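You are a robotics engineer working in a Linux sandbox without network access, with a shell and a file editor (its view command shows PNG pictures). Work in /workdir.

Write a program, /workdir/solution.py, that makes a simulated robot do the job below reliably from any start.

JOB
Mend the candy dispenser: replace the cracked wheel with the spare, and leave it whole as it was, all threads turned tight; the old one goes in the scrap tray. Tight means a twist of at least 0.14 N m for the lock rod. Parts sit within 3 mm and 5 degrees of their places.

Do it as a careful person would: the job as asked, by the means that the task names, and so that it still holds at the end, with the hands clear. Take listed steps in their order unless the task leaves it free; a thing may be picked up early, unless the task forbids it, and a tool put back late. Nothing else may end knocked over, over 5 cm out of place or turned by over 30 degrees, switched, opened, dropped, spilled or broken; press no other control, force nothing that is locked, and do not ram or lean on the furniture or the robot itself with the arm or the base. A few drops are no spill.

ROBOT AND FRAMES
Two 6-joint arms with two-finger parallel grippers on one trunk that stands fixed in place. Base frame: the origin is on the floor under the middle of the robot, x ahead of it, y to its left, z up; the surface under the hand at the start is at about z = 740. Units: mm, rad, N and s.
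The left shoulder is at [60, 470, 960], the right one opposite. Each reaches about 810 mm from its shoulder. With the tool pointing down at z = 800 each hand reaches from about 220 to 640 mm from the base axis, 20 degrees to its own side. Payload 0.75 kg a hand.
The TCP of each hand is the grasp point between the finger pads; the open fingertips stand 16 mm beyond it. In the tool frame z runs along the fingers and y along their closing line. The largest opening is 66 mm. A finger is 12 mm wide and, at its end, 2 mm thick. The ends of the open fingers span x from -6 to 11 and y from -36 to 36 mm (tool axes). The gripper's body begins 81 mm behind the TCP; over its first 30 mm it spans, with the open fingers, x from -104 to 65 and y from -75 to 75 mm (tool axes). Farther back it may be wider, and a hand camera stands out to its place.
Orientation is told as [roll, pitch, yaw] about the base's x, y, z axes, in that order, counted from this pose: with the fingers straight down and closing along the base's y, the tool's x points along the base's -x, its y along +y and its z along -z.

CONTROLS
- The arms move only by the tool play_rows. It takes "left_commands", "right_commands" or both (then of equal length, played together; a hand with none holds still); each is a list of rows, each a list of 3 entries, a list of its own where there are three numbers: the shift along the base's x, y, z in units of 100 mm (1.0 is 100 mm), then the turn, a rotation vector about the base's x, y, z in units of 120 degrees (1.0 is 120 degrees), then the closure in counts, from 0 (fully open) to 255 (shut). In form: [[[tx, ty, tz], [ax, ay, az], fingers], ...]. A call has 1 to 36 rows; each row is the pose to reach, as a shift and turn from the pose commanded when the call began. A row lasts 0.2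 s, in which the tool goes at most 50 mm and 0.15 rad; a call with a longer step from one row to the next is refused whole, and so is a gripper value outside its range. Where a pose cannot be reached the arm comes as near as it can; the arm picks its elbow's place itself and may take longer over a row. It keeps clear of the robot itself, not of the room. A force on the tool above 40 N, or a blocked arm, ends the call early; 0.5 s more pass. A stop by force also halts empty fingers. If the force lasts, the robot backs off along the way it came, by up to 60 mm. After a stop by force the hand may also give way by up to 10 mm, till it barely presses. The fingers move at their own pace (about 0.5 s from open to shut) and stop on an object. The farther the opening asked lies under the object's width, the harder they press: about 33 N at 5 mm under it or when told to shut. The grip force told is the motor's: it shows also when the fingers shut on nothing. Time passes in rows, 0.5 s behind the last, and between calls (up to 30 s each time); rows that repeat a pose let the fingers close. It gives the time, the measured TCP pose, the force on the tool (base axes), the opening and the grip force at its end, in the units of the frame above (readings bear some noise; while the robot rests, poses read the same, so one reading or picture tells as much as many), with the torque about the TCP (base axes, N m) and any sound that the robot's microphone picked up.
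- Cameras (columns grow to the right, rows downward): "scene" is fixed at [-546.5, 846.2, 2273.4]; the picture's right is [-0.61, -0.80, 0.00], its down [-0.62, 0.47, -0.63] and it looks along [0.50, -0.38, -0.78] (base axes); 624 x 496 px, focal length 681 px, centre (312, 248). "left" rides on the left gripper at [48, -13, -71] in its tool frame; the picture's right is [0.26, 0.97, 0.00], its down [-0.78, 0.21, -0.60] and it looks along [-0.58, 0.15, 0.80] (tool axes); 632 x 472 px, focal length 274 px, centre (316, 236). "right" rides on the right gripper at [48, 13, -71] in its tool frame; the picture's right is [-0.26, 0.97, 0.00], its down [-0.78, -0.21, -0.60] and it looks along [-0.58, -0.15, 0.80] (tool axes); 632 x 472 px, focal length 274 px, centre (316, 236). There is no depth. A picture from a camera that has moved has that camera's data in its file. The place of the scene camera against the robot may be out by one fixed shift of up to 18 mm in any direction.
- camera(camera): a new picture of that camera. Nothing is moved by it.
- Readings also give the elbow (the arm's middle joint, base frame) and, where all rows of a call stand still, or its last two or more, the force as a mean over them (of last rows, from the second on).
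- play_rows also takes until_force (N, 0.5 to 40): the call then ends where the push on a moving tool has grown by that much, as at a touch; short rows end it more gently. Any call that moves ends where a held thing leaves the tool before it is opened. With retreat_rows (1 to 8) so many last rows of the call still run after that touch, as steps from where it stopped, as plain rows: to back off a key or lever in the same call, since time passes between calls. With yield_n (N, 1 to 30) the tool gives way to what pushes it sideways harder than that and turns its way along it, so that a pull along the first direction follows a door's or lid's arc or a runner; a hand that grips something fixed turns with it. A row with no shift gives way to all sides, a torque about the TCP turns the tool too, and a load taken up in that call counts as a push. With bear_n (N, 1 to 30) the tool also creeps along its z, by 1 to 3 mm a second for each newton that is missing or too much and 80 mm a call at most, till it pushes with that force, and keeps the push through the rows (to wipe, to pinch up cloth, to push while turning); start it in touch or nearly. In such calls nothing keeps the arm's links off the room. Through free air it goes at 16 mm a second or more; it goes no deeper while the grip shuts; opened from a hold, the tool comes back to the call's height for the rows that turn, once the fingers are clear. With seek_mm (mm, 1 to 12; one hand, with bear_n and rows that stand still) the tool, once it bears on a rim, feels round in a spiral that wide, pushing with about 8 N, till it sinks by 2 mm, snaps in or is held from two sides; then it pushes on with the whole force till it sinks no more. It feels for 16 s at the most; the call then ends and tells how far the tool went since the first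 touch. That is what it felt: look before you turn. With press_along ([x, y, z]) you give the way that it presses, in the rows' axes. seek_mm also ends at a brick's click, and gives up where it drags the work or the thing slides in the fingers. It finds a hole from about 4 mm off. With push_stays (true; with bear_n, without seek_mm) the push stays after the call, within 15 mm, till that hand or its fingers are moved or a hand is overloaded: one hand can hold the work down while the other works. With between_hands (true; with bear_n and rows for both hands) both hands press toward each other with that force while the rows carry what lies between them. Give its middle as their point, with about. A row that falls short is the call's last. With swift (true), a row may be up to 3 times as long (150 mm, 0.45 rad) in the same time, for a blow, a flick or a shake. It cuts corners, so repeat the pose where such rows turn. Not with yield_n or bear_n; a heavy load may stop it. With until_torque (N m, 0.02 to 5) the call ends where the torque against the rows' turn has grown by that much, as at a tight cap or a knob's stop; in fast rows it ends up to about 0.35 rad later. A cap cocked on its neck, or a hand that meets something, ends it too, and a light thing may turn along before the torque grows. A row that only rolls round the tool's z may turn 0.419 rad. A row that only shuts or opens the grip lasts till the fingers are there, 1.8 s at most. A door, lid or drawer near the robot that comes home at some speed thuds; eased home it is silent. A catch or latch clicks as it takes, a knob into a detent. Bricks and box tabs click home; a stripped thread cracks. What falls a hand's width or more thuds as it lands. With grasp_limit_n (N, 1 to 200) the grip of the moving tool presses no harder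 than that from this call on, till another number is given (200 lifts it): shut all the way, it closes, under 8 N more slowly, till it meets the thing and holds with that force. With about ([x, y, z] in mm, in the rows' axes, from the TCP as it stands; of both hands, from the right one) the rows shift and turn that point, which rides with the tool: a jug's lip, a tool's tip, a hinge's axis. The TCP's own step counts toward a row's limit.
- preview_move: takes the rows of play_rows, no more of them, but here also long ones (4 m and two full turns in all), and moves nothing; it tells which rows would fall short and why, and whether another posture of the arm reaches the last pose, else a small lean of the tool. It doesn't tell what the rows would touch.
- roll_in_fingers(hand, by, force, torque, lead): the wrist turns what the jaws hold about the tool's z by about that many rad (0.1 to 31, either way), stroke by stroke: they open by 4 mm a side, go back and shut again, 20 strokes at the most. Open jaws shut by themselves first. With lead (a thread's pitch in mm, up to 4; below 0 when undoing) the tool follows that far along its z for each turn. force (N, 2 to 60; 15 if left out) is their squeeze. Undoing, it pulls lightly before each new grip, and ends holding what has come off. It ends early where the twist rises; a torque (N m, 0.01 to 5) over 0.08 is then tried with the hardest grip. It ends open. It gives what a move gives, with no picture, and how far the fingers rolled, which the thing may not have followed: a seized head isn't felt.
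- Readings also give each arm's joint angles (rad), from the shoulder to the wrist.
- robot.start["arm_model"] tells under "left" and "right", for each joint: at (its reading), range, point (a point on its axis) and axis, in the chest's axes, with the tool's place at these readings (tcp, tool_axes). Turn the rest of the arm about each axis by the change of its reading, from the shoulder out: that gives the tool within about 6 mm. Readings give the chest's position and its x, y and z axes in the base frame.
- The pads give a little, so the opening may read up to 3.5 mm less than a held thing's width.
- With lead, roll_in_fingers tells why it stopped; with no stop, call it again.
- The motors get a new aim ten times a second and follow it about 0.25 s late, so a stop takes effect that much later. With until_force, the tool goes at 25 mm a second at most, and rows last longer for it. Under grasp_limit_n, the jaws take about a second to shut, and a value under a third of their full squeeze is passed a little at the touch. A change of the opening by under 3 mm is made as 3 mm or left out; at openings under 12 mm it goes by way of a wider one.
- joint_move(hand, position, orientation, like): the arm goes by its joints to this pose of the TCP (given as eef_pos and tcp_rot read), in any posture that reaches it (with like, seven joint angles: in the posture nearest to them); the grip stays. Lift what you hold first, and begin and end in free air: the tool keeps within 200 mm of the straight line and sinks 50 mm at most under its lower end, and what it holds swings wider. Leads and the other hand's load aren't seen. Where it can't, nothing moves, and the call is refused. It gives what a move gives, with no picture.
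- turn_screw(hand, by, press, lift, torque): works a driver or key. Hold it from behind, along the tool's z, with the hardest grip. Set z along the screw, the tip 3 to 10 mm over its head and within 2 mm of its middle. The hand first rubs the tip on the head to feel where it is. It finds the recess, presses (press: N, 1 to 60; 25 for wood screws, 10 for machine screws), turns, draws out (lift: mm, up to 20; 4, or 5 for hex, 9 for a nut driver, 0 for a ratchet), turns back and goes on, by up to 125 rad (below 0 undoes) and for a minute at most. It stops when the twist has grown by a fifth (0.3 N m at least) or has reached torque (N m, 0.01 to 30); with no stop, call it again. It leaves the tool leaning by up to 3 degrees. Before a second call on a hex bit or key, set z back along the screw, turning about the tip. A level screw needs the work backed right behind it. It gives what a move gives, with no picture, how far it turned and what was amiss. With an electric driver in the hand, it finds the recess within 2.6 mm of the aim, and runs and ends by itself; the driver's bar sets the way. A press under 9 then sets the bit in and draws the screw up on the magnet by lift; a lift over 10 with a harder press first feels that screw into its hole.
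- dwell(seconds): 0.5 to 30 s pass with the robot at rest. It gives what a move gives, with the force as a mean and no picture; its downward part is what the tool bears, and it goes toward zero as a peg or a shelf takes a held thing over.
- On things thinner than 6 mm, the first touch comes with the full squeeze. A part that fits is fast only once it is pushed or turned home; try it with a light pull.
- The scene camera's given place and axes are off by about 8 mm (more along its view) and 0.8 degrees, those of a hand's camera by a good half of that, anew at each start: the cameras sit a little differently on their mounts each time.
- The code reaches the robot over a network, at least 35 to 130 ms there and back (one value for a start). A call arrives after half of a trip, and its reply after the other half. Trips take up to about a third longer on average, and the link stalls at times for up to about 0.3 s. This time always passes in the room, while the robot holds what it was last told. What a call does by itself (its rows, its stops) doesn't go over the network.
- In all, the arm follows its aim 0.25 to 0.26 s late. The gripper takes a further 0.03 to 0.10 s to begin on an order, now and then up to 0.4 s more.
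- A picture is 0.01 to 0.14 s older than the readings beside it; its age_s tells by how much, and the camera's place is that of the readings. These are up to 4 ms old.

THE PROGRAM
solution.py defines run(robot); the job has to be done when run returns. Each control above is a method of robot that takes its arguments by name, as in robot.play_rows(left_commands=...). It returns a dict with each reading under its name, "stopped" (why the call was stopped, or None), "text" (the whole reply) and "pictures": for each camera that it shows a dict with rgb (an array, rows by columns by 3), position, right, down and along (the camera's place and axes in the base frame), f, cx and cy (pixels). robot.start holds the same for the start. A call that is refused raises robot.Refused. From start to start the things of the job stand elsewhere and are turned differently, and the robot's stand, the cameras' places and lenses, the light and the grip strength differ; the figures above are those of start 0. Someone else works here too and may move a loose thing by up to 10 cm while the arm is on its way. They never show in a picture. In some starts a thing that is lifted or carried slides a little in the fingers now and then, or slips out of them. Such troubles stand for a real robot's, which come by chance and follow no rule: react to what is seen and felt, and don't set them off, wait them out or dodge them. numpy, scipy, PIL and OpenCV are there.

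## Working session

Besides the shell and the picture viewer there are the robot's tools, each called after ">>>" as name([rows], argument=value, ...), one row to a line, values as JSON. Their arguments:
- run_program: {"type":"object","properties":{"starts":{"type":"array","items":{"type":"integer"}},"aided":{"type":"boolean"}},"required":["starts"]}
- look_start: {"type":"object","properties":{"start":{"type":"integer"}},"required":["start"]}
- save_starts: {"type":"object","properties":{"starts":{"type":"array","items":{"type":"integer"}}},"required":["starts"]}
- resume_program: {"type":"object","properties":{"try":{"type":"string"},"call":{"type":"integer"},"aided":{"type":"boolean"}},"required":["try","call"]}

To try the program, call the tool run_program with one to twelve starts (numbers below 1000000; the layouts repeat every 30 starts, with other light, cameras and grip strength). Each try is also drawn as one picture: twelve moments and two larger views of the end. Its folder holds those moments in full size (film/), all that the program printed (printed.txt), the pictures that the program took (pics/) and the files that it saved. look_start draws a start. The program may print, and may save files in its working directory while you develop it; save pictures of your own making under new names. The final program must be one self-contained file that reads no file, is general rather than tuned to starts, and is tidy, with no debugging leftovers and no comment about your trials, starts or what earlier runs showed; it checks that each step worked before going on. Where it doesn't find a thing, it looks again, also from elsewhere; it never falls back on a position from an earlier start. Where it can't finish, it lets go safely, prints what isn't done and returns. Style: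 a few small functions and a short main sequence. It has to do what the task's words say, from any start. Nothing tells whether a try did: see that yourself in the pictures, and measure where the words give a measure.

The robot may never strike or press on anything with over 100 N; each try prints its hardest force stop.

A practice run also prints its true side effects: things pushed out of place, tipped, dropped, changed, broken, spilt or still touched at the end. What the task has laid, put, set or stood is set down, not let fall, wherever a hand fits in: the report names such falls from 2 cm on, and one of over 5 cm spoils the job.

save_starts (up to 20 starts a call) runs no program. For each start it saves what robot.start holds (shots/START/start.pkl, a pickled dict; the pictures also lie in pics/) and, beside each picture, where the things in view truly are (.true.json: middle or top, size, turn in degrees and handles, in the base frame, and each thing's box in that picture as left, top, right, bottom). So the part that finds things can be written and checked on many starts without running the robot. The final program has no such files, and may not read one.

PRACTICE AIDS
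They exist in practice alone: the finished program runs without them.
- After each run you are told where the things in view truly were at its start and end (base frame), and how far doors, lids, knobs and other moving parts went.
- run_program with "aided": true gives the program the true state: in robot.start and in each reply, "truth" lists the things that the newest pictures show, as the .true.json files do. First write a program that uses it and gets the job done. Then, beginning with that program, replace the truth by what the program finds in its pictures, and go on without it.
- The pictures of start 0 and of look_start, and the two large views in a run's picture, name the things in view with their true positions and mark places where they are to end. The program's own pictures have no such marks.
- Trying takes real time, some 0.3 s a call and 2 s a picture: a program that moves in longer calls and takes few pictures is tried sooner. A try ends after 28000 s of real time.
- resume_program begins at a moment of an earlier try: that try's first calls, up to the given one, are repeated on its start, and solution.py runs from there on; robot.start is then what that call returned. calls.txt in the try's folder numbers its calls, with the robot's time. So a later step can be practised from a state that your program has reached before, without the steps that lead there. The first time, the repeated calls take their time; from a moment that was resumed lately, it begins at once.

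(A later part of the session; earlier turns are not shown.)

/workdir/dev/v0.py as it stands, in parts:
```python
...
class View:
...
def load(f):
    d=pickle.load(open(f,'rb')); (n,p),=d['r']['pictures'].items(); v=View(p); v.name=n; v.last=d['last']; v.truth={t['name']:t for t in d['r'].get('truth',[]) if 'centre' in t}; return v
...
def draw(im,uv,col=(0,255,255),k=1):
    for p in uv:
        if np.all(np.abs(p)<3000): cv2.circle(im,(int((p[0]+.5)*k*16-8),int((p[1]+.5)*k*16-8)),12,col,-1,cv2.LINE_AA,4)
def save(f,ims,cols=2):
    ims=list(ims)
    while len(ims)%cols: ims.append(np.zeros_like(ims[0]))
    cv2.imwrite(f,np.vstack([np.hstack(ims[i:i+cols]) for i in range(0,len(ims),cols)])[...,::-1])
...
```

View /workdir/dev/m.png

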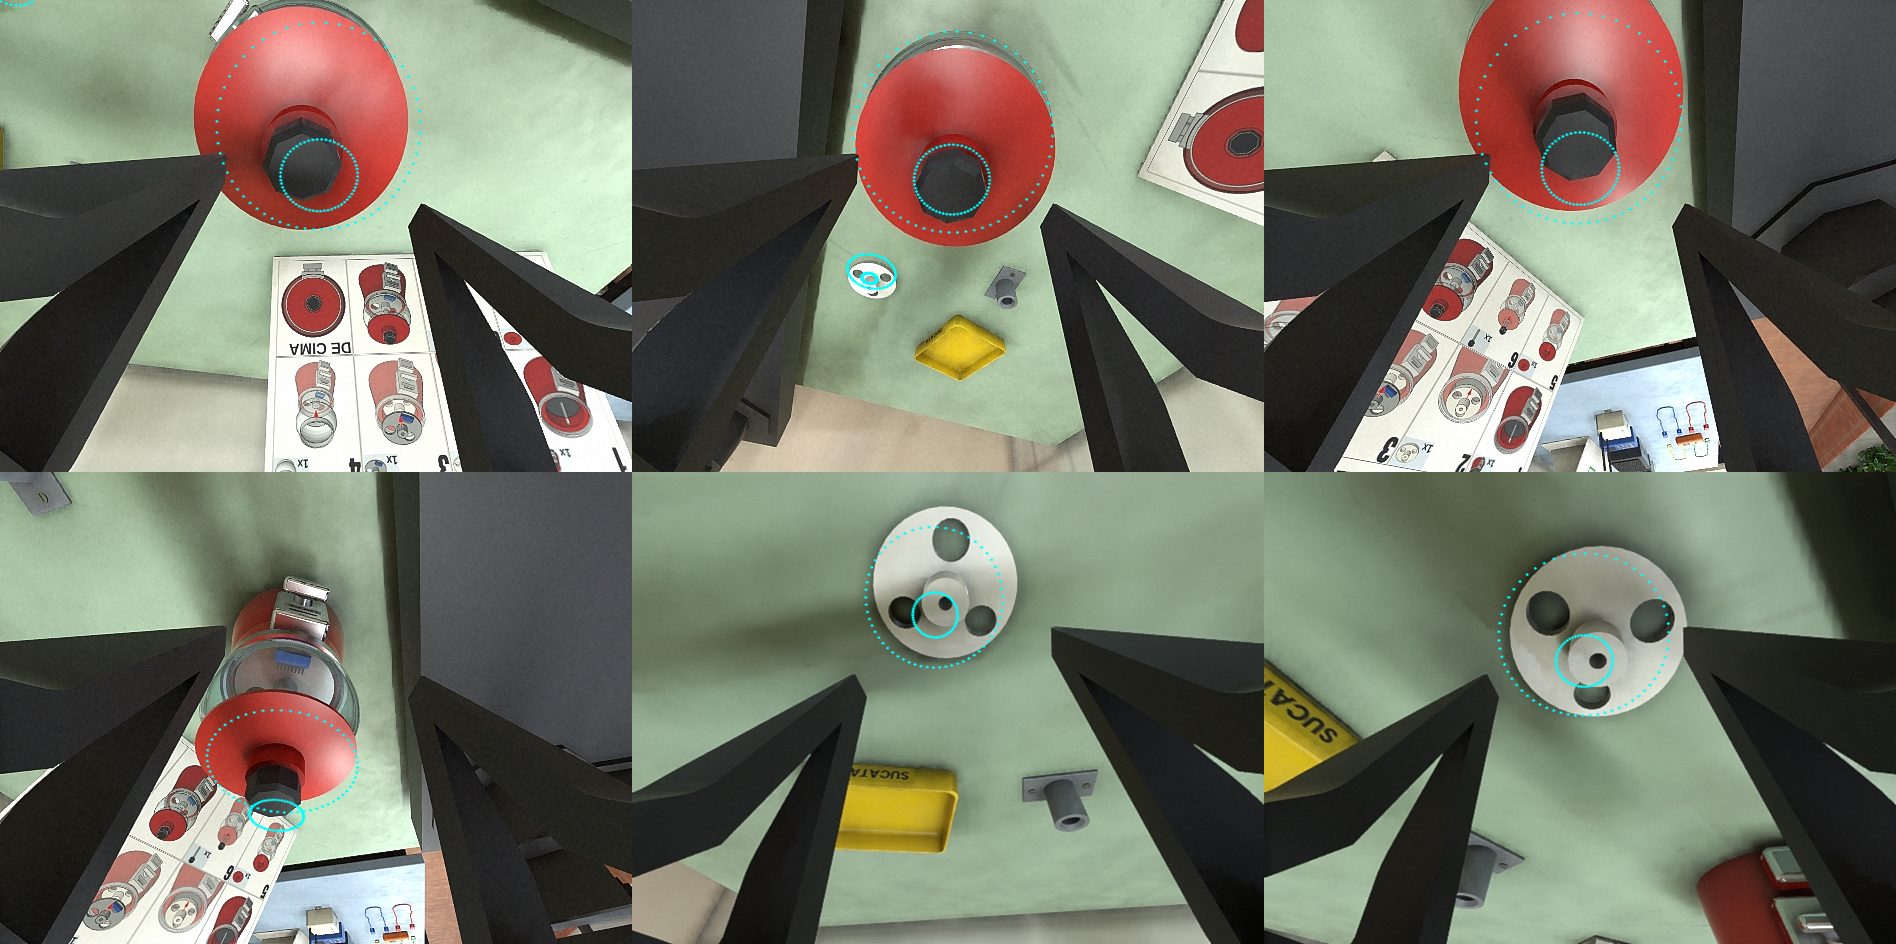

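```bash
cd /workdir/dev; cat > t2.py <<'E'
from v0 import *
R0=np.diag([-1.,1.,-1.])
for side in ('left','right'):
  ims=[]
  for s in range(30):
    d=pickle.load(open(f'../shots/{s}/start.pkl','rb'))
    v=View(d['pictures'][side]); Rt=Rot.from_euler('xyz',d[side+'_tcp_rot']).as_matrix()@R0
    if s<4: print(side,s,((v.o-d[side+'_eef_pos'])@Rt).round(2),(Rt.T@v.R).T.round(3).ravel(),d[side+'_eef_pos'])
    ims.append(v.rgb)
  a=np.mean(ims,0).astype(np.uint8); 
  save(f'm_{side}.png',[a]+ims[1:6],3)
for s in range(30):
    d=pickle.load(open(f'../shots/{s}/start.pkl','rb')); print(s,d['left_eef_pos'],d['right_eef_pos'],d['chest position'],d['arm_model']['left']['point'][1],d['arm_model']['right']['point'][1])
E
python3 t2.py
```

```text
left 0 [ 49.06 -13.74 -71.18] [ 0.258  0.966  0.    -0.775  0.207 -0.598 -0.577  0.154  0.802] [335.5, 298.1, 1080.6]
left 1 [ 49.31 -13.74 -71.03] [ 0.256  0.967 -0.001 -0.776  0.205 -0.597 -0.577  0.154  0.802] [404.3, 285.1, 1055.7]
left 2 [ 49.2  -13.95 -71.13] [ 0.254  0.967  0.001 -0.776  0.204 -0.596 -0.577  0.151  0.803] [329.4, 131.1, 1054.8]
left 3 [ 49.11 -13.86 -71.09] [ 0.257  0.966 -0.002 -0.776  0.205 -0.596 -0.576  0.155  0.803] [356.9, 218.8, 1055.3]
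right 0 [ 48.23  12.74 -71.12] [-0.256  0.967  0.    -0.775 -0.205 -0.598 -0.578 -0.153  0.802] [290.2, -5.1, 1054.4]
right 1 [ 48.15  12.89 -70.89] [-0.257  0.966 -0.    -0.776 -0.207 -0.597 -0.577 -0.153  0.803] [283.9, -58.2, 1054.7]
right 2 [ 48.23  13.3  -71.15] [-0.257  0.966  0.    -0.775 -0.206 -0.597 -0.577 -0.154  0.802] [273.6, -96.6, 1054.9]
right 3 [ 48.5   13.05 -70.82] [-0.255  0.967 -0.001 -0.776 -0.205 -0.596 -0.576 -0.151  0.803] [287.3, -41.2, 1054.2]
0 [335.5, 298.1, 1080.6] [290.2, -5.1, 1054.4] [0.0, -0.2, 960.1] [60.0, 470.0, 0.0] [60.0, -470.0, 0.0]
1 [404.3, 285.1, 1055.7] [283.9, -58.2, 1054.7] [0.1, -0.2, 960.0] [60.0, 470.0, 0.0] [60.0, -470.0, 0.0]
2 [329.4, 131.1, 1054.8] [273.6, -96.6, 1054.9] [-0.0, 0.1, 960.0] [60.0, 470.0, 0.0] [60.0, -470.0, 0.0]
3 [356.9, 218.8, 1055.3] [287.3, -41.2, 1054.2] [-0.1, -0.1, 960.0] [60.0, 470.0, 0.0] [60.0, -470.0, 0.0]
4 [363.0, 275.6, 1106.6] [287.8, -36.8, 1054.9] [0.0, -0.1, 960.2] [60.0, 470.0, 0.0] [60.0, -470.0, 0.0]
5 [280.8, 760.2, 1044.6] [280.8, -72.0, 1054.5] [-0.1, 0.1, 960.0] [60.0, 470.0, 0.0] [60.0, -470.0, 0.0]
6 [394.4, 340.0, 1101.5] [287.1, -41.7, 1054.2] [0.1, -0.1, 960.2] [60.0, 470.0, 0.0] [60.0, -470.0, 0.0]
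7 [328.7, 259.8, 1056.6] [283.2, -63.3, 1077.1] [-0.2, -0.1, 959.8] [60.0, 470.0, 0.0] [60.0, -470.0, 0.0]
8 [312.9, 166.9, 1055.6] [285.4, -50.3, 1055.0] [-0.0, 0.1, 960.2] [60.0, 470.0, 0.0] [60.0, -470.0, 0.0]
9 [288.0, 753.7, 1040.4] [277.5, -83.9, 1088.0] [0.1, -0.2, 960.0] [60.0, 470.0, 0.0] [60.0, -470.0, 0.0]
10 [273.6, 226.4, 1153.2] [289.2, -21.0, 1053.5] [-0.0, -0.0, 960.1] [60.0, 470.0, 0.0] [60.0, -470.0, 0.0]
11 [296.6, 195.0, 1132.5] [289.7, -15.5, 1053.8] [0.1, 0.1, 960.0] [60.0, 470.0, 0.0] [60.0, -470.0, 0.0]
12 [271.2, 319.5, 1187.6] [395.4, -469.1, 1036.7] [0.1, 0.0, 960.0] [60.0, 470.0, 0.0] [60.0, -470.0, 0.0]
13 [329.1, 259.5, 1092.8] [284.8, -53.7, 1054.5] [0.1, 0.1, 960.1] [60.0, 470.0, 0.0] [60.0, -470.0, 0.0]
14 [331.3, 368.8, 1162.9] [395.8, -471.1, 1036.8] [0.2, -0.0, 960.0] [60.0, 470.0, 0.0] [60.0, -470.0, 0.0]
15 [358.3, 216.4, 1055.2] [280.7, -73.2, 1054.8] [-0.0, -0.1, 959.9] [60.0, 470.0, 0.0] [60.0, -470.0, 0.0]
16 [269.8, 107.8, 1096.6] [320.9, -148.9, 1054.7] [-0.1, -0.1, 960.1] [60.0, 470.0, 0.0] [60.0, -470.0, 0.0]
17 [290.0, 301.4, 1159.0] [290.2, 1.6, 1053.2] [-0.1, -0.1, 960.1] [60.0, 470.0, 0.0] [60.0, -470.0, 0.0]
18 [303.0, 185.1, 1132.7] [277.9, -85.0, 1097.7] [0.1, -0.0, 959.9] [60.0, 470.0, 0.0] [60.0, -470.0, 0.0]
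19 [280.6, 438.1, 1091.0] [394.9, -470.0, 1035.7] [0.1, -0.1, 960.0] [60.0, 470.0, 0.0] [60.0, -470.0, 0.0]
20 [281.7, 216.1, 1153.7] [289.5, -10.3, 1053.8] [-0.1, -0.3, 959.9] [60.0, 470.0, 0.0] [60.0, -470.0, 0.0]
21 [427.5, 315.4, 1056.2] [286.3, -46.2, 1088.0] [0.1, 0.0, 959.9] [60.0, 470.0, 0.0] [60.0, -470.0, 0.0]
22 [324.2, 353.1, 1153.7] [290.1, -0.4, 1052.8] [-0.1, 0.1, 960.2] [60.0, 470.0, 0.0] [60.0, -470.0, 0.0]
23 [292.4, 200.6, 1140.3] [333.1, -120.2, 1054.9] [0.0, -0.0, 960.0] [60.0, 470.0, 0.0] [60.0, -470.0, 0.0]
24 [280.9, 216.6, 1151.8] [286.4, -45.6, 1086.3] [0.0, -0.0, 960.0] [60.0, 470.0, 0.0] [60.0, -470.0, 0.0]
25 [291.4, 413.3, 1117.3] [395.6, -470.4, 1036.5] [0.0, 0.0, 959.9] [60.0, 470.0, 0.0] [60.0, -470.0, 0.0]
26 [322.0, 352.4, 1155.7] [395.1, -470.1, 1036.2] [-0.0, -0.0, 959.9] [60.0, 470.0, 0.0] [60.0, -470.0, 0.0]
27 [338.2, 246.3, 1056.3] [287.0, -41.4, 1053.9] [0.0, 0.0, 960.0] [60.0, 470.0, 0.0] [60.0, -470.0, 0.0]
28 [345.6, 443.4, 1144.8] [395.4, -470.2, 1036.7] [-0.1, -0.1, 960.1] [60.0, 470.0, 0.0] [60.0, -470.0, 0.0]
29 [278.9, 79.3, 1095.9] [296.1, -195.2, 1111.6] [0.2, 0.1, 959.9] [60.0, 470.0, 0.0] [60.0, -470.0, 0.0]
```

View /workdir/dev/m_left.png

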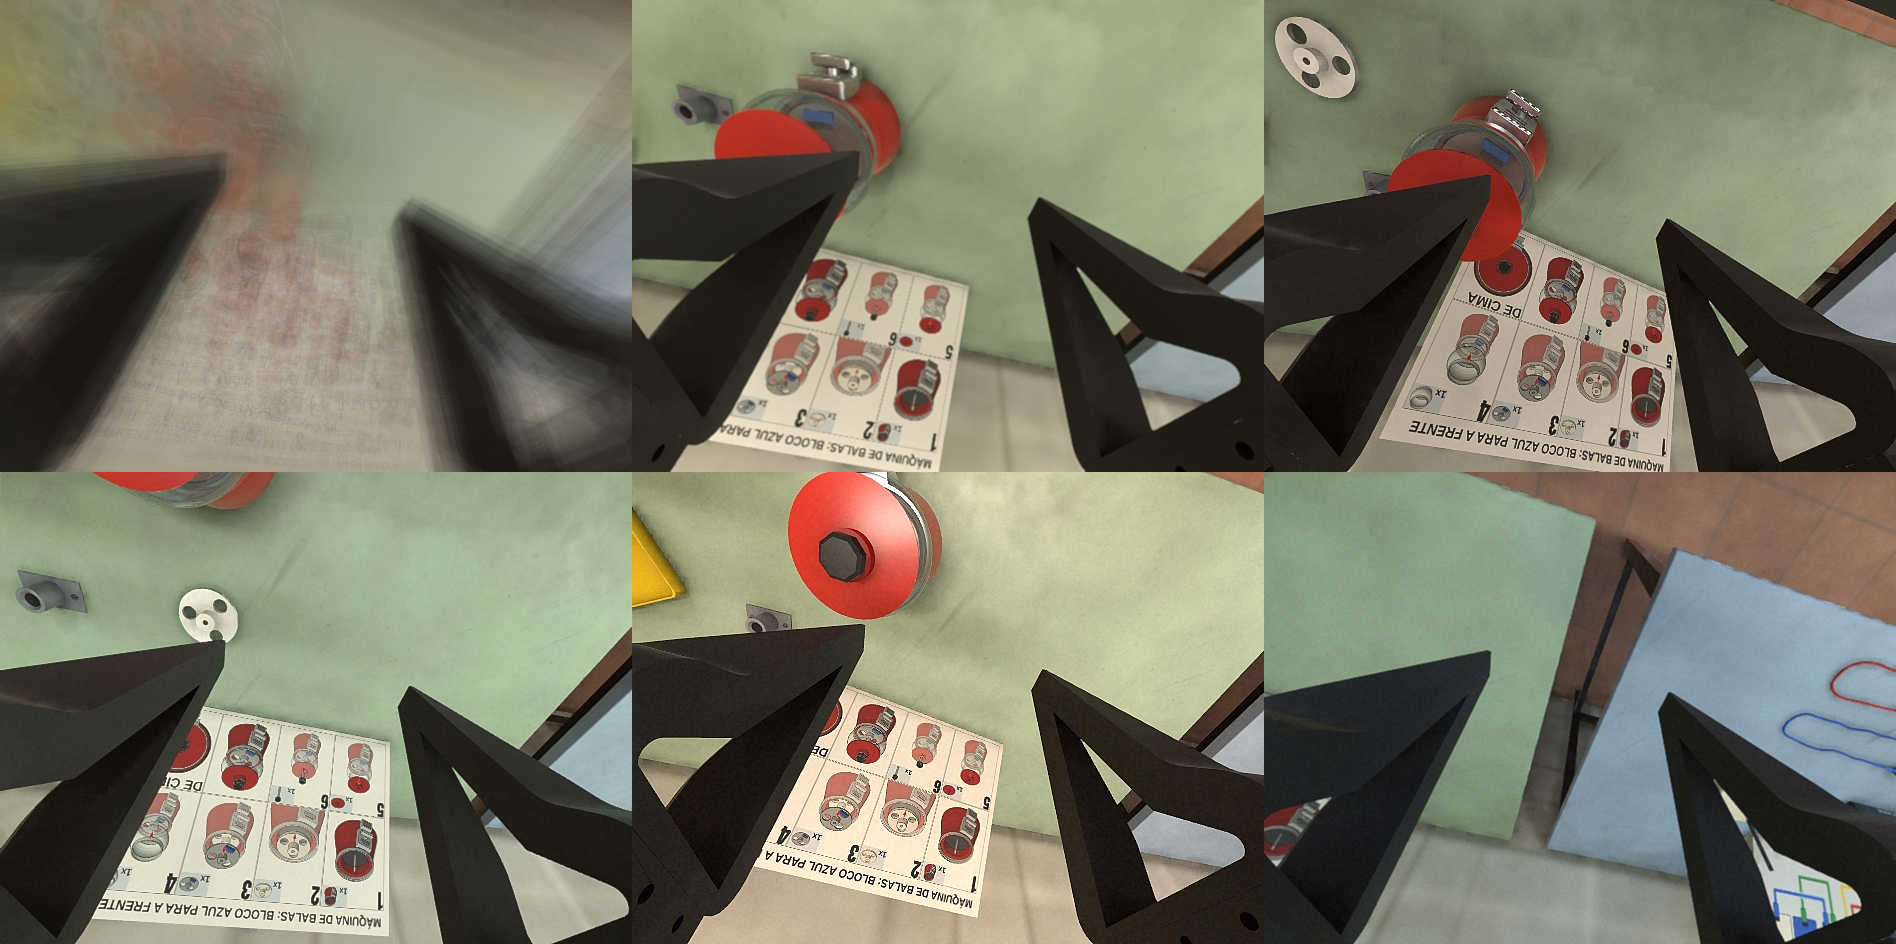

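```bash
cd /workdir/dev; cat > t3.py <<'E'
from v0 import *
ims=[]
for n in ['c1','c_half','c_closed']:
    v=load(f'../runs/004_start0/{n}.pkl'); im=(255*(v.rgb/255.)**0.45).astype(np.uint8)
    ims.append(cv2.resize(im[140:280,170:490],None,fx=4,fy=4,interpolation=cv2.INTER_CUBIC))
save('m.png',ims[:2],1)
E
python3 t3.py
```

```text
(no output)
```

View /workdir/dev/m.png

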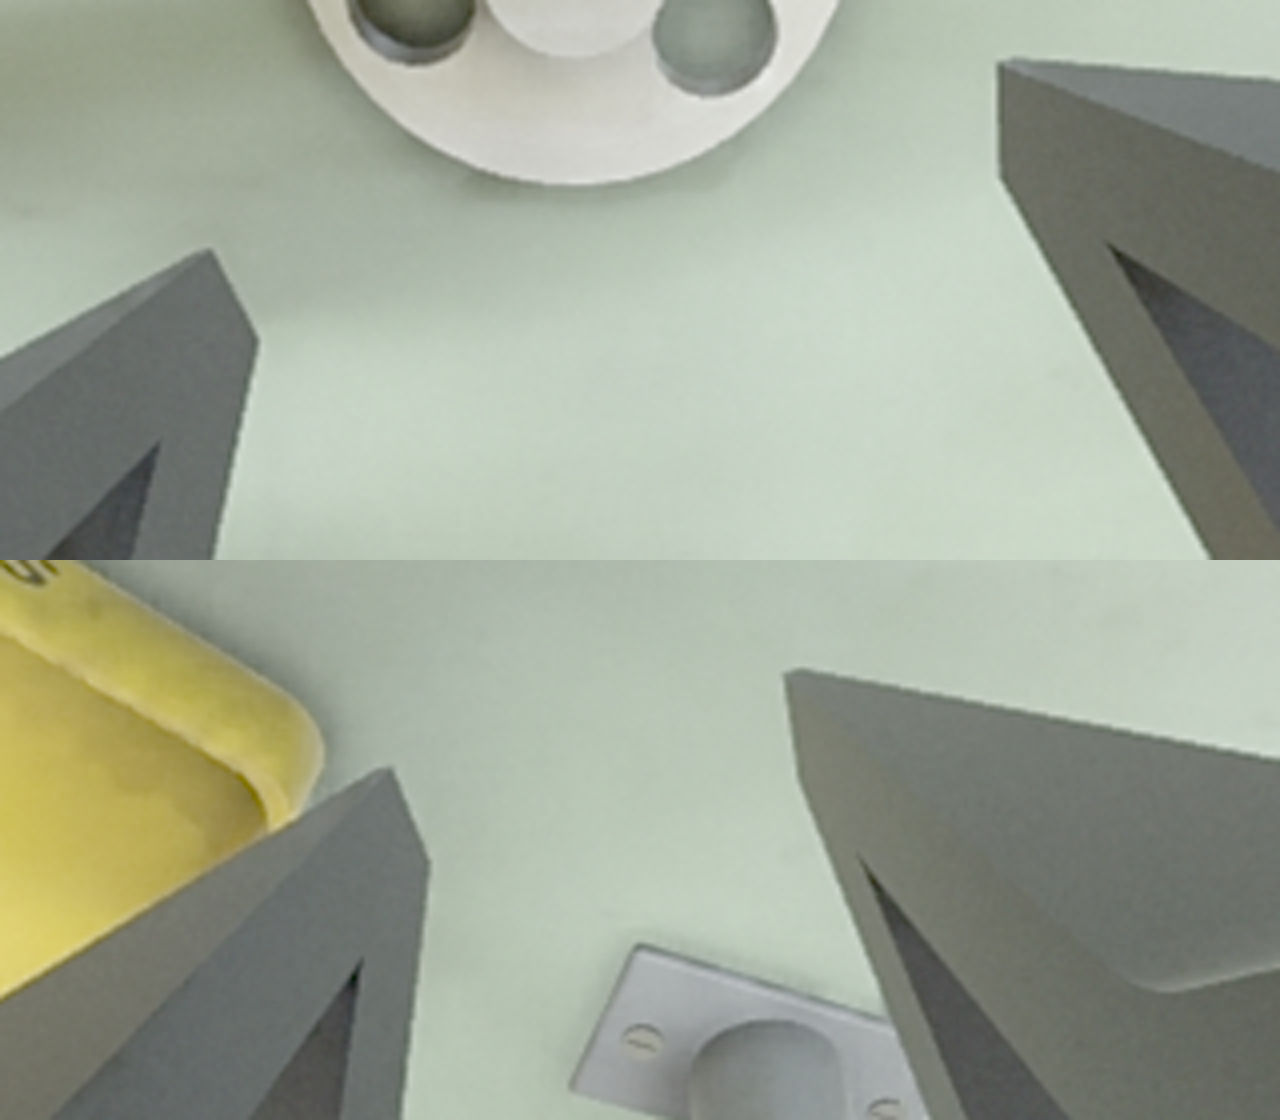

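```bash
cd /workdir/dev; cat > fing.py <<'E'
from v0 import *
from scipy.optimize import least_squares
from scipy.ndimage import map_coordinates
from scipy.sparse import lil_matrix
R0=np.diag([-1.,1.,-1.])
pics=[]
nom={'left':[],'right':[]}
for s in range(30):
    d=pickle.load(open(f'../shots/{s}/start.pkl','rb'))
    for side in ('left','right'):
        v=View(d['pictures'][side]); Rt=Rot.from_euler('xyz',d[side+'_tcp_rot']).as_matrix()@R0
        nom[side].append(((v.o-d[side+'_eef_pos'])@Rt,Rt.T@v.R))
        pics.append(dict(side=side,s=s,g=np.log(cv2.GaussianBlur(v.rgb.max(2).astype(np.float32),(0,0),0.7)+10),lin=cv2.GaussianBlur(v.rgb.max(2).astype(np.float32),(0,0),0.7),w=d[side+'_width'],k=len(pics),rgb=v.rgb))
N={k:(np.mean([a for a,b in v],0),Rot.from_matrix([b for a,b in v]).mean().as_matrix()) for k,v in nom.items()}
for k in N: print(k,N[k][0].round(2),N[k][1].T.round(4), Rot.from_matrix(N[k][1]).as_rotvec())
v=load('../runs/004_start0/c_half.pkl'); lin=cv2.GaussianBlur(v.rgb.max(2).astype(np.float32),(0,0),0.7)
pics.append(dict(side='right',s=0,lin=lin,g=np.log(lin+10),w=33.1,k=1,rgb=v.rgb))
f=273.8;c=np.array([315.5,235.5])
def proj(P,side,m):
    o,R=N[side]; q=(P-o-m[:3])@(Rot.from_rotvec(m[3:]).as_matrix()@R); return q[...,:2]/q[...,2:]*f+c
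# lines as end points (x, y beyond pad, z)
def lines(th):
    return np.array([[[th[0],th[1],13],[th[2],th[3],-14]],[[6,0,th[4]],[-1,0,th[5]]],[[th[6],th[7],13],[th[8],th[9],-35]]])
th=np.array([8.5,3.5,16,14,16,16,-3.5,0,-17,0.])
CNT=[25,8,25]
def pts(th,w):
    L=lines(th); P=[];T=[];S=[]
    for sg in(1,-1):
        for (a,b),n in zip(L,CNT):
            p=a+np.linspace(0,1,n)[:,None]*(b-a); p[:,1]=sg*(p[:,1]+w/2); P.append(p); t=(b-a)*[1,sg,1]; T.append(np.tile(t/np.linalg.norm(t),(n,1))*sg)
    return np.vstack(P),np.vstack(T)
def un(th,p,m):
    P,T=pts(th,p['w']); u=proj(P,p['side'],m); t=proj(P+T*.1,p['side'],m)-u; t/=np.linalg.norm(t,axis=1)[:,None]; return u,np.c_[-t[:,1],t[:,0]]
def samp(g,u): return map_coordinates(g,[u[...,1],u[...,0]],order=1,mode='nearest')
M=np.zeros((60,6))
def edges(p,u,n,reach):
    d=np.arange(-reach,reach+.01,.25); q=u[:,None]+d[None,:,None]*n[:,None]
    im=p['g'] if reach>4 else p['lin']
    pr=samp(im,q+.75*n[:,None])-samp(im,q-.75*n[:,None])
    if reach>4: pr=pr*(samp(p['lin'],q-4*n[:,None])<75)*(samp(p['lin'],q+3*n[:,None])>70)
    i=pr.argmax(1); return u+d[i][:,None]*n, pr.max(1)>(0.2 if reach>4 else 15)
for it,reach in enumerate([35,25,12,6,3,2]):
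    obs=[]
    for p in pics:
        u,n=un(th,p,M[p['k']]); e,ok=edges(p,u,n,reach); obs.append((e,ok))
    def res(x):
        t=x[:10]; m=x[10:].reshape(60,6); r=[]
        for p,(e,ok) in zip(pics,obs):
            u,n=un(t,p,m[p['k']]); z=((u-e)*n).sum(1)*ok/0.4; sc=reach/3/0.4; r.append(np.sign(z)*sc*np.sqrt(np.log1p((z/sc)**2)))
        return np.concatenate(r+[(m/[2.5,2.5,2.5,.005,.005,.005]).ravel()*(1 if reach<4 else 3)])
    n1=2*sum(CNT); S=lil_matrix((n1*len(pics)+360,370),dtype=int); S[:n1*len(pics),:10]=1
    for i,p in enumerate(pics): S[i*n1:(i+1)*n1,10+6*p['k']:16+6*p['k']]=1
    for i in range(360): S[n1*len(pics)+i,10+i]=1
    x=np.r_[th,M.ravel()]
    from scipy.optimize._numdiff import approx_derivative
    for k in range(6):
        J=approx_derivative(res,x,sparsity=S,method='2-point',abs_step=1e-5).toarray(); x=x-np.linalg.solve(J.T@J,J.T@res(x))*0.7
    th=x[:10]; M=x[10:].reshape(60,6); r=res(x)[:n1*len(pics)]*.4
    print(reach,th.round(2),np.median(np.abs(r)).round(3),r.std().round(3))
print('mean',M[0::2].mean(0).round(4),M[1::2].mean(0).round(4),'std',M.std(0).round(4))
print(M[:2].round(4))
pickle.dump((th,M,N),open('fing.pkl','wb'))
ims=[]
for p in [pics[0],pics[1],pics[4],pics[-1]]:
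    im=p['rgb'].copy(); draw(im,un(th,p,M[p['k']])[0]); ims.append(im)
save('m.png',ims)
E
time python3 fing.py
```

```text
left [ 49.18 -13.72 -71.05] [[ 2.565e-01  9.665e-01 -1.000e-04]
 [-7.757e-01  2.058e-01 -5.966e-01]
 [-5.766e-01  1.531e-01  8.026e-01]] [-0.54380346 -0.41813172  1.26382509]
right [ 48.28  12.99 -70.88] [[-2.558e-01  9.667e-01 -2.000e-04]
 [-7.757e-01 -2.053e-01 -5.968e-01]
 [-5.770e-01 -1.525e-01  8.024e-01]] [-0.44854722 -0.58228347  1.75901923]
35 [ 9.7871192e+05 -1.6515214e+05 -5.9247440e+04 -1.8410658e+05
  1.7590000e+01  1.4530000e+01 -3.8200000e+00  3.8000000e-01
 -2.1040000e+01  5.4700000e+00] 0.064 5.738Traceback (most recent call last):
  File "/workdir/dev/fing.py", line 57, in <module>
    J=approx_derivative(res,x,sparsity=S,method='2-point',abs_step=1e-5).toarray(); x=x-np.linalg.solve(J.T@J,J.T@res(x))*0.7
                                                                                        ~~~~~~~~~~~~~~~^^^^^^^^^^^^^^^^^^
    r = gufunc(a, b, signature=signature)
    raise LinAlgError("Singular matrix")
numpy.linalg.LinAlgError: Singular matrix

real	0m4.039s
user	0m4.638s
sys	0m0.373s
```

View /workdir/dev/m.png

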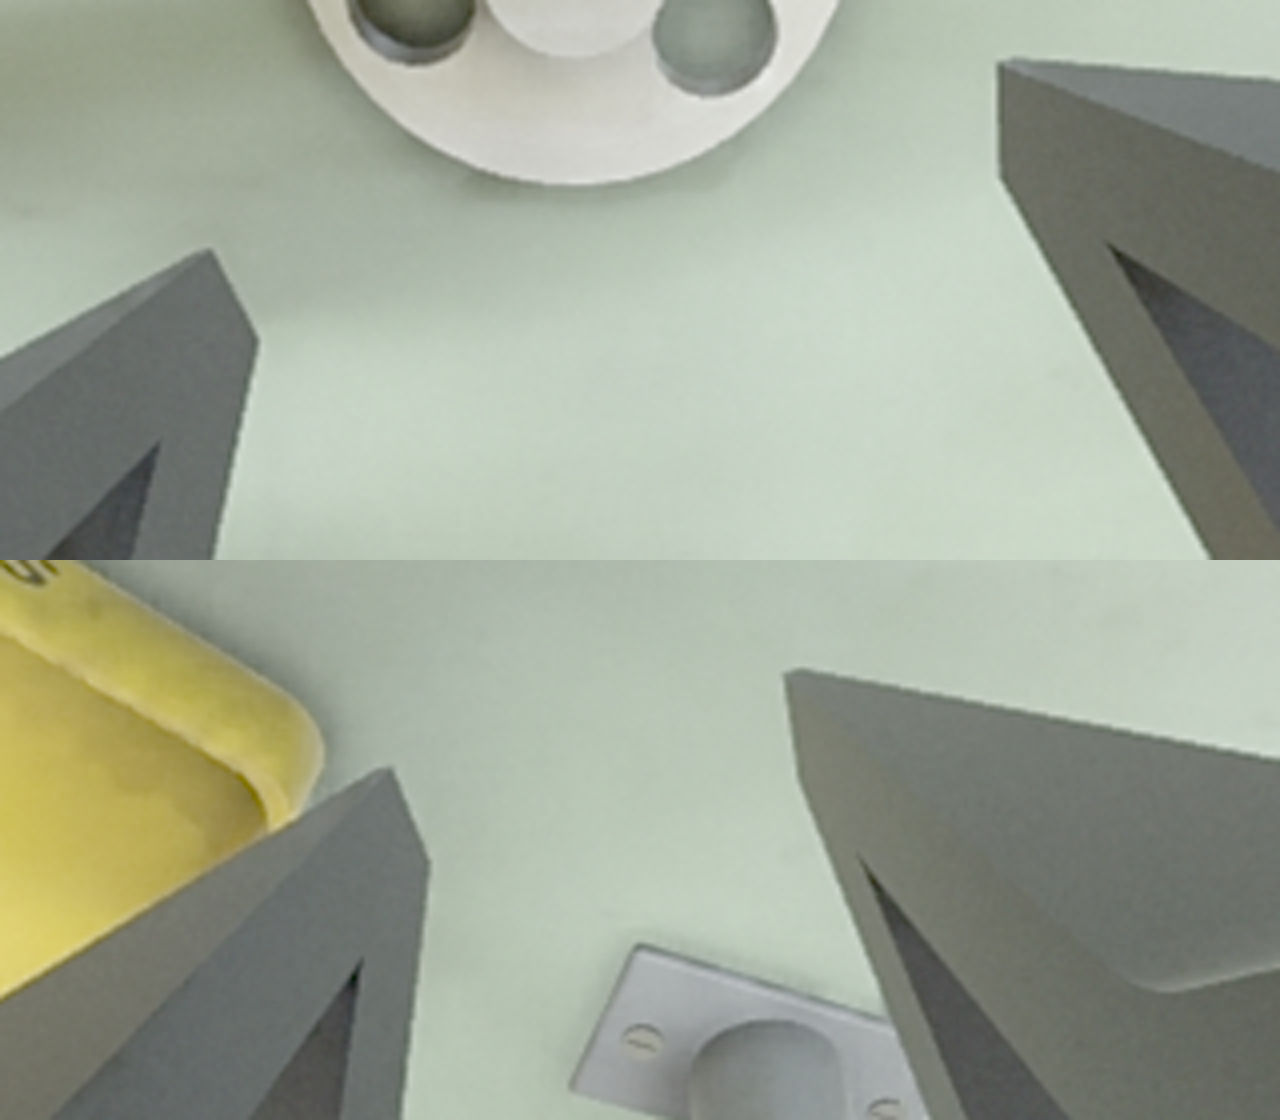

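```bash
cd /workdir/dev; sed -i 's/\[\[th\[0\],th\[1\],13\],\[th\[2\],th\[3\],-14\]\]/[[th[2],th[3],-14],[th[0],th[1],13]]/' fing.py; time python3 fing.py
```

```text
left [ 49.18 -13.72 -71.05] [[ 2.565e-01  9.665e-01 -1.000e-04]
 [-7.757e-01  2.058e-01 -5.966e-01]
 [-5.766e-01  1.531e-01  8.026e-01]] [-0.54380346 -0.41813172  1.26382509]
right [ 48.28  12.99 -70.88] [[-2.558e-01  9.667e-01 -2.000e-04]
 [-7.757e-01 -2.053e-01 -5.968e-01]
 [-5.770e-01 -1.525e-01  8.024e-01]] [-0.44854722 -0.58228347  1.75901923]
35 [  8.53   5.27  14.17  16.53  17.78  14.83  -2.6    0.32 -19.8    4.99] 0.186 1.607
25 [  8.85   4.3   14.33  16.09  16.91  16.48  -2.51   0.28 -19.45   4.84] 0.143 0.984
12 [  8.83   4.2   14.34  15.87  16.71  16.71  -2.57   0.3  -19.69   4.96] 0.124 0.589
6 [  8.84   4.12  14.44  15.53  16.7   16.71  -2.59   0.31 -19.78   5.  ] 0.08 0.326
3 [  9.05   3.86  14.68  15.1   17.08  17.09  -2.91   0.33 -19.89   4.96] 0.097 0.194
2 [  9.05   3.87  14.69  15.1   17.09  17.11  -2.89   0.33 -19.89   4.96] 0.038 0.165
mean [-0.2491  0.6993 -0.1826  0.0019  0.     -0.0008] [2.737e-01 3.013e-01 1.871e-01 6.000e-04 3.000e-04 1.500e-03] std [3.8760e+00 2.6765e+00 4.1868e+00 4.9000e-03 4.1000e-03 5.0000e-03]
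[[-4.2290e+00  1.2310e-01  5.5186e+00  6.5000e-03 -2.5000e-03  5.0000e-04]
 [-2.5481e+00 -2.4995e+00  5.3375e+00  6.7000e-03  2.1000e-03 -5.6000e-03]]
real	0m11.640s
user	0m16.054s
sys	0m0.332s
```

```bash
cd /workdir/dev; cat > zoom.py <<'E'
import sys
from v0 import *
# usage: zoom.py cols size gamma file,x,y,w ...
cols,size,gam=int(sys.argv[1]),int(sys.argv[2]),float(sys.argv[3]); ims=[]
for a in sys.argv[4:]:
    f,x,y,w=a.split(','); x,y,w=int(x),int(y),int(w)
    im=load(f).rgb if f.endswith('pkl') else cv2.imread(f)[...,::-1]
    im=(255*(im/255.)**gam).astype(np.uint8); im=cv2.copyMakeBorder(im,300,300,300,300,cv2.BORDER_CONSTANT)
    ims.append(cv2.resize(im[300+y-w//2:300+y+w//2,300+x-w//2:300+x+w//2],(size,size),interpolation=cv2.INTER_CUBIC))
save('m.png',ims,cols)
E
D=../runs/004_start0; python3 zoom.py 3 600 0.6 $D/b1.pkl,302,140,150 $D/b6.pkl,280,225,260 $D/c2.pkl,335,160,190
```

```text
(no output)
```

View /workdir/dev/m.png

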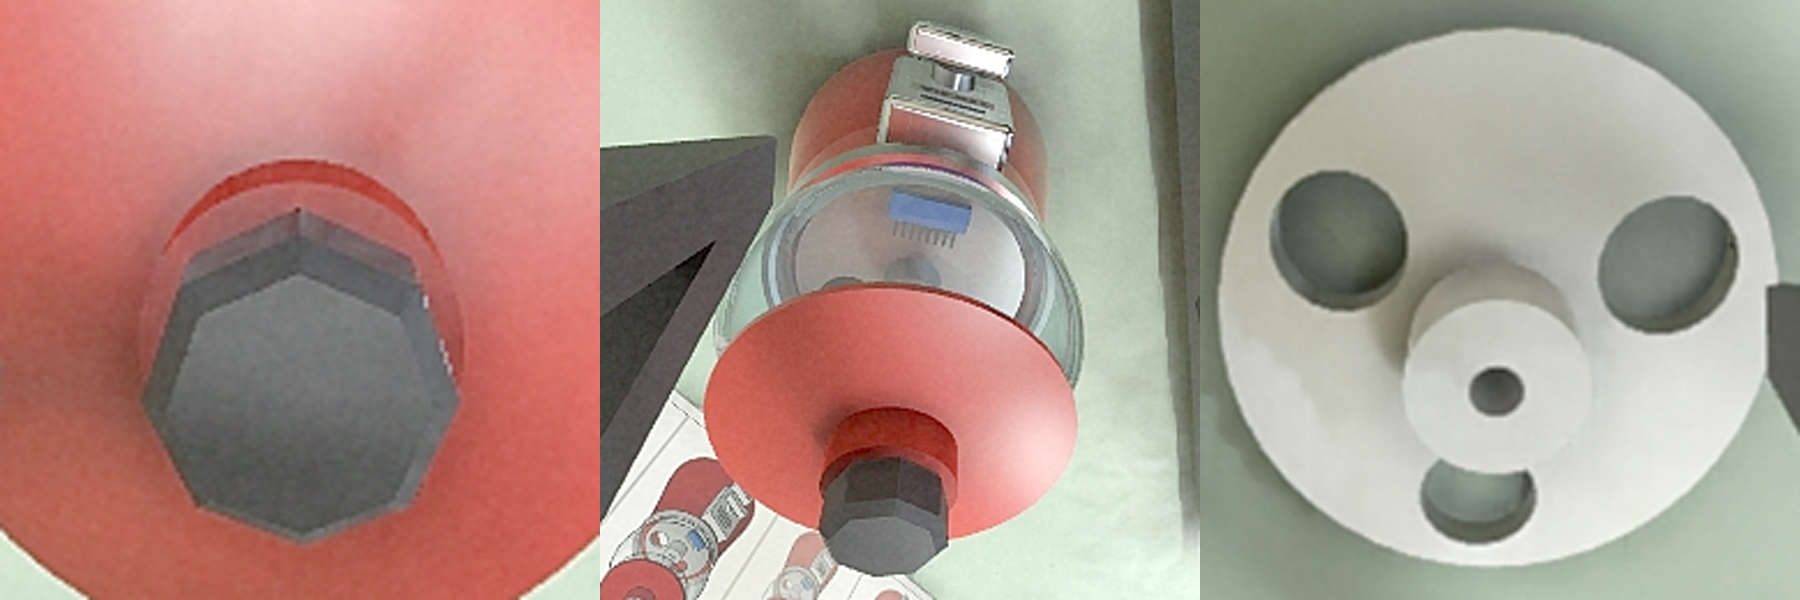

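```bash
cd /workdir; cat > dev/lib1.py <<'E'
import numpy as np, pickle, cv2
from scipy.spatial.transform import Rotation as Rot
R0=np.diag([-1.,1.,-1.])
def rpy(r,p,y): return Rot.from_euler('xyz',[r,p,y])
LOG=[]
class Arm:
    def __init__(s,robot,name):
        s.robot=robot; s.name=name; s.grip=0; s.take(robot.start); s.cp=s.p.copy(); s.cR=s.R
    def take(s,r):
        s.r={k:v for k,v in r.items() if k not in('pictures',)}; n=s.name
        s.p=np.array(r[n+'_eef_pos']); s.R=rpy(*r[n+'_tcp_rot']); s.f=np.array(r[n+'_ft_force']); s.w=r[n+'_width']; s.q=np.array(r[n+'_joint angles'])
    def play(s,rows,**k):
        r=s.robot.play_rows(**{s.name+'_commands':rows},**k); s.take(r); return r
    def rel(s,d,rv=(0,0,0),step=35,hold=0,**k):
        d=np.array(d,float); rv=np.array(rv,float)
        n=int(max(1,np.ceil(np.linalg.norm(d)/step),np.ceil(np.linalg.norm(rv)/0.14)))
        rows=[[list(d*i/n/100),list(rv*i/n/(2*np.pi/3)),s.grip] for i in list(range(1,n+1))+[n]*hold]
        s.cp=s.cp+d; s.cR=Rot.from_rotvec(rv)*s.cR
        r=s.play(rows,**k); LOG.append(dict(name=s.name,cp=s.cp,cR=s.cR.as_matrix(),p=s.p,R=s.R.as_matrix(),q=s.q,f=s.f,t=r['clock'])); return r
    def go(s,p,R,**k):
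        r=s.rel(np.array(p)-s.cp,(R*s.cR.inv()).as_rotvec(),**k)
        print(s.name,'go',np.round(p,1),'err',np.round(s.p-p,1),np.round(np.degrees((s.R*R.inv()).as_rotvec()),1),'f',s.f,r['stopped'] or '')
        return r
    def snap(s,tag,cam=None):
        r=s.robot.camera(camera=cam or s.name)
        pickle.dump(dict(r=r,last=dict(s.r,cp=s.cp,cR=s.cR.as_matrix())),open(tag+'.pkl','wb'))
        return r
E
cat dev/lib1.py > solution.py; cat >> solution.py <<'E'
def run(robot):
    T={t['name']:t for t in robot.start['truth'] if 'centre' in t}
    L=Arm(robot,'left'); R=Arm(robot,'right')
    R.go([330,-330,1050],rpy(0,0,0))
    c=np.array(T['lock rod']['centre']); c[2]=1010
    az=np.arctan2(c[1]-470,c[0]-60)
    k=0
    def shot(A,p,Rm):
        nonlocal k
        A.go(p,Rm,hold=2); A.snap('%s%02d'%(A.name[0],k)); k+=1
    L.go(c+[0,0,40],rpy(0,0,az))
    for A,c,az in [(L,c,az),(R,None,None)]:
        if c is None:
            L.go([300,400,1080],rpy(0,0,0))
            c=np.array(T['spare']['centre']); c[2]=815; az=np.arctan2(c[1]+470,c[0]-60)
            A.go(c+[0,-50,150],rpy(0,0,az))
        Z=rpy(0,0,az)
        for d in [(0,0,20),(0,0,-15),(20,0,0),(-20,0,0),(0,20,0),(0,-20,0)]:
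            A.go(c+Z.apply(d),Z); shot(A,c,Z)
        for o in [(.1,0,0),(-.1,0,0),(0,.1,0),(0,-.1,0),(0,0,.1),(0,0,-.1)]:
            A.go(c,Z*rpy(*o)); shot(A,c,Z)
        for d,o in [((0,0,0),(0,0,1)),((0,0,0),(0,0,2)),((0,0,0),(0,0,-1)),((0,0,0),(0,0,-2)),((0,0,10),(0,-.4,0)),((0,0,10),(.3,0,0)),((0,0,10),(-.3,0,0)),((-70,0,20),(0,0,0)),((-30,50,30),(0,0,0)),((-30,-50,30),(0,0,0)),((-30,0,90),(0,0,0))]:
            shot(A,c+Z.apply(d),Z*rpy(*o))
        A.go(c,Z)
        for ax in range(3):
            for x in [1,2,3,4,6,8,10,9,8,7,6,4,2,0,-2,0]:
                d=np.zeros(3); d[ax]=x; A.go(c+Z.apply(d),Z)
    pickle.dump((LOG,robot.start['arm_model']),open('log.pkl','wb'))
E
```

```text
(no output)
```

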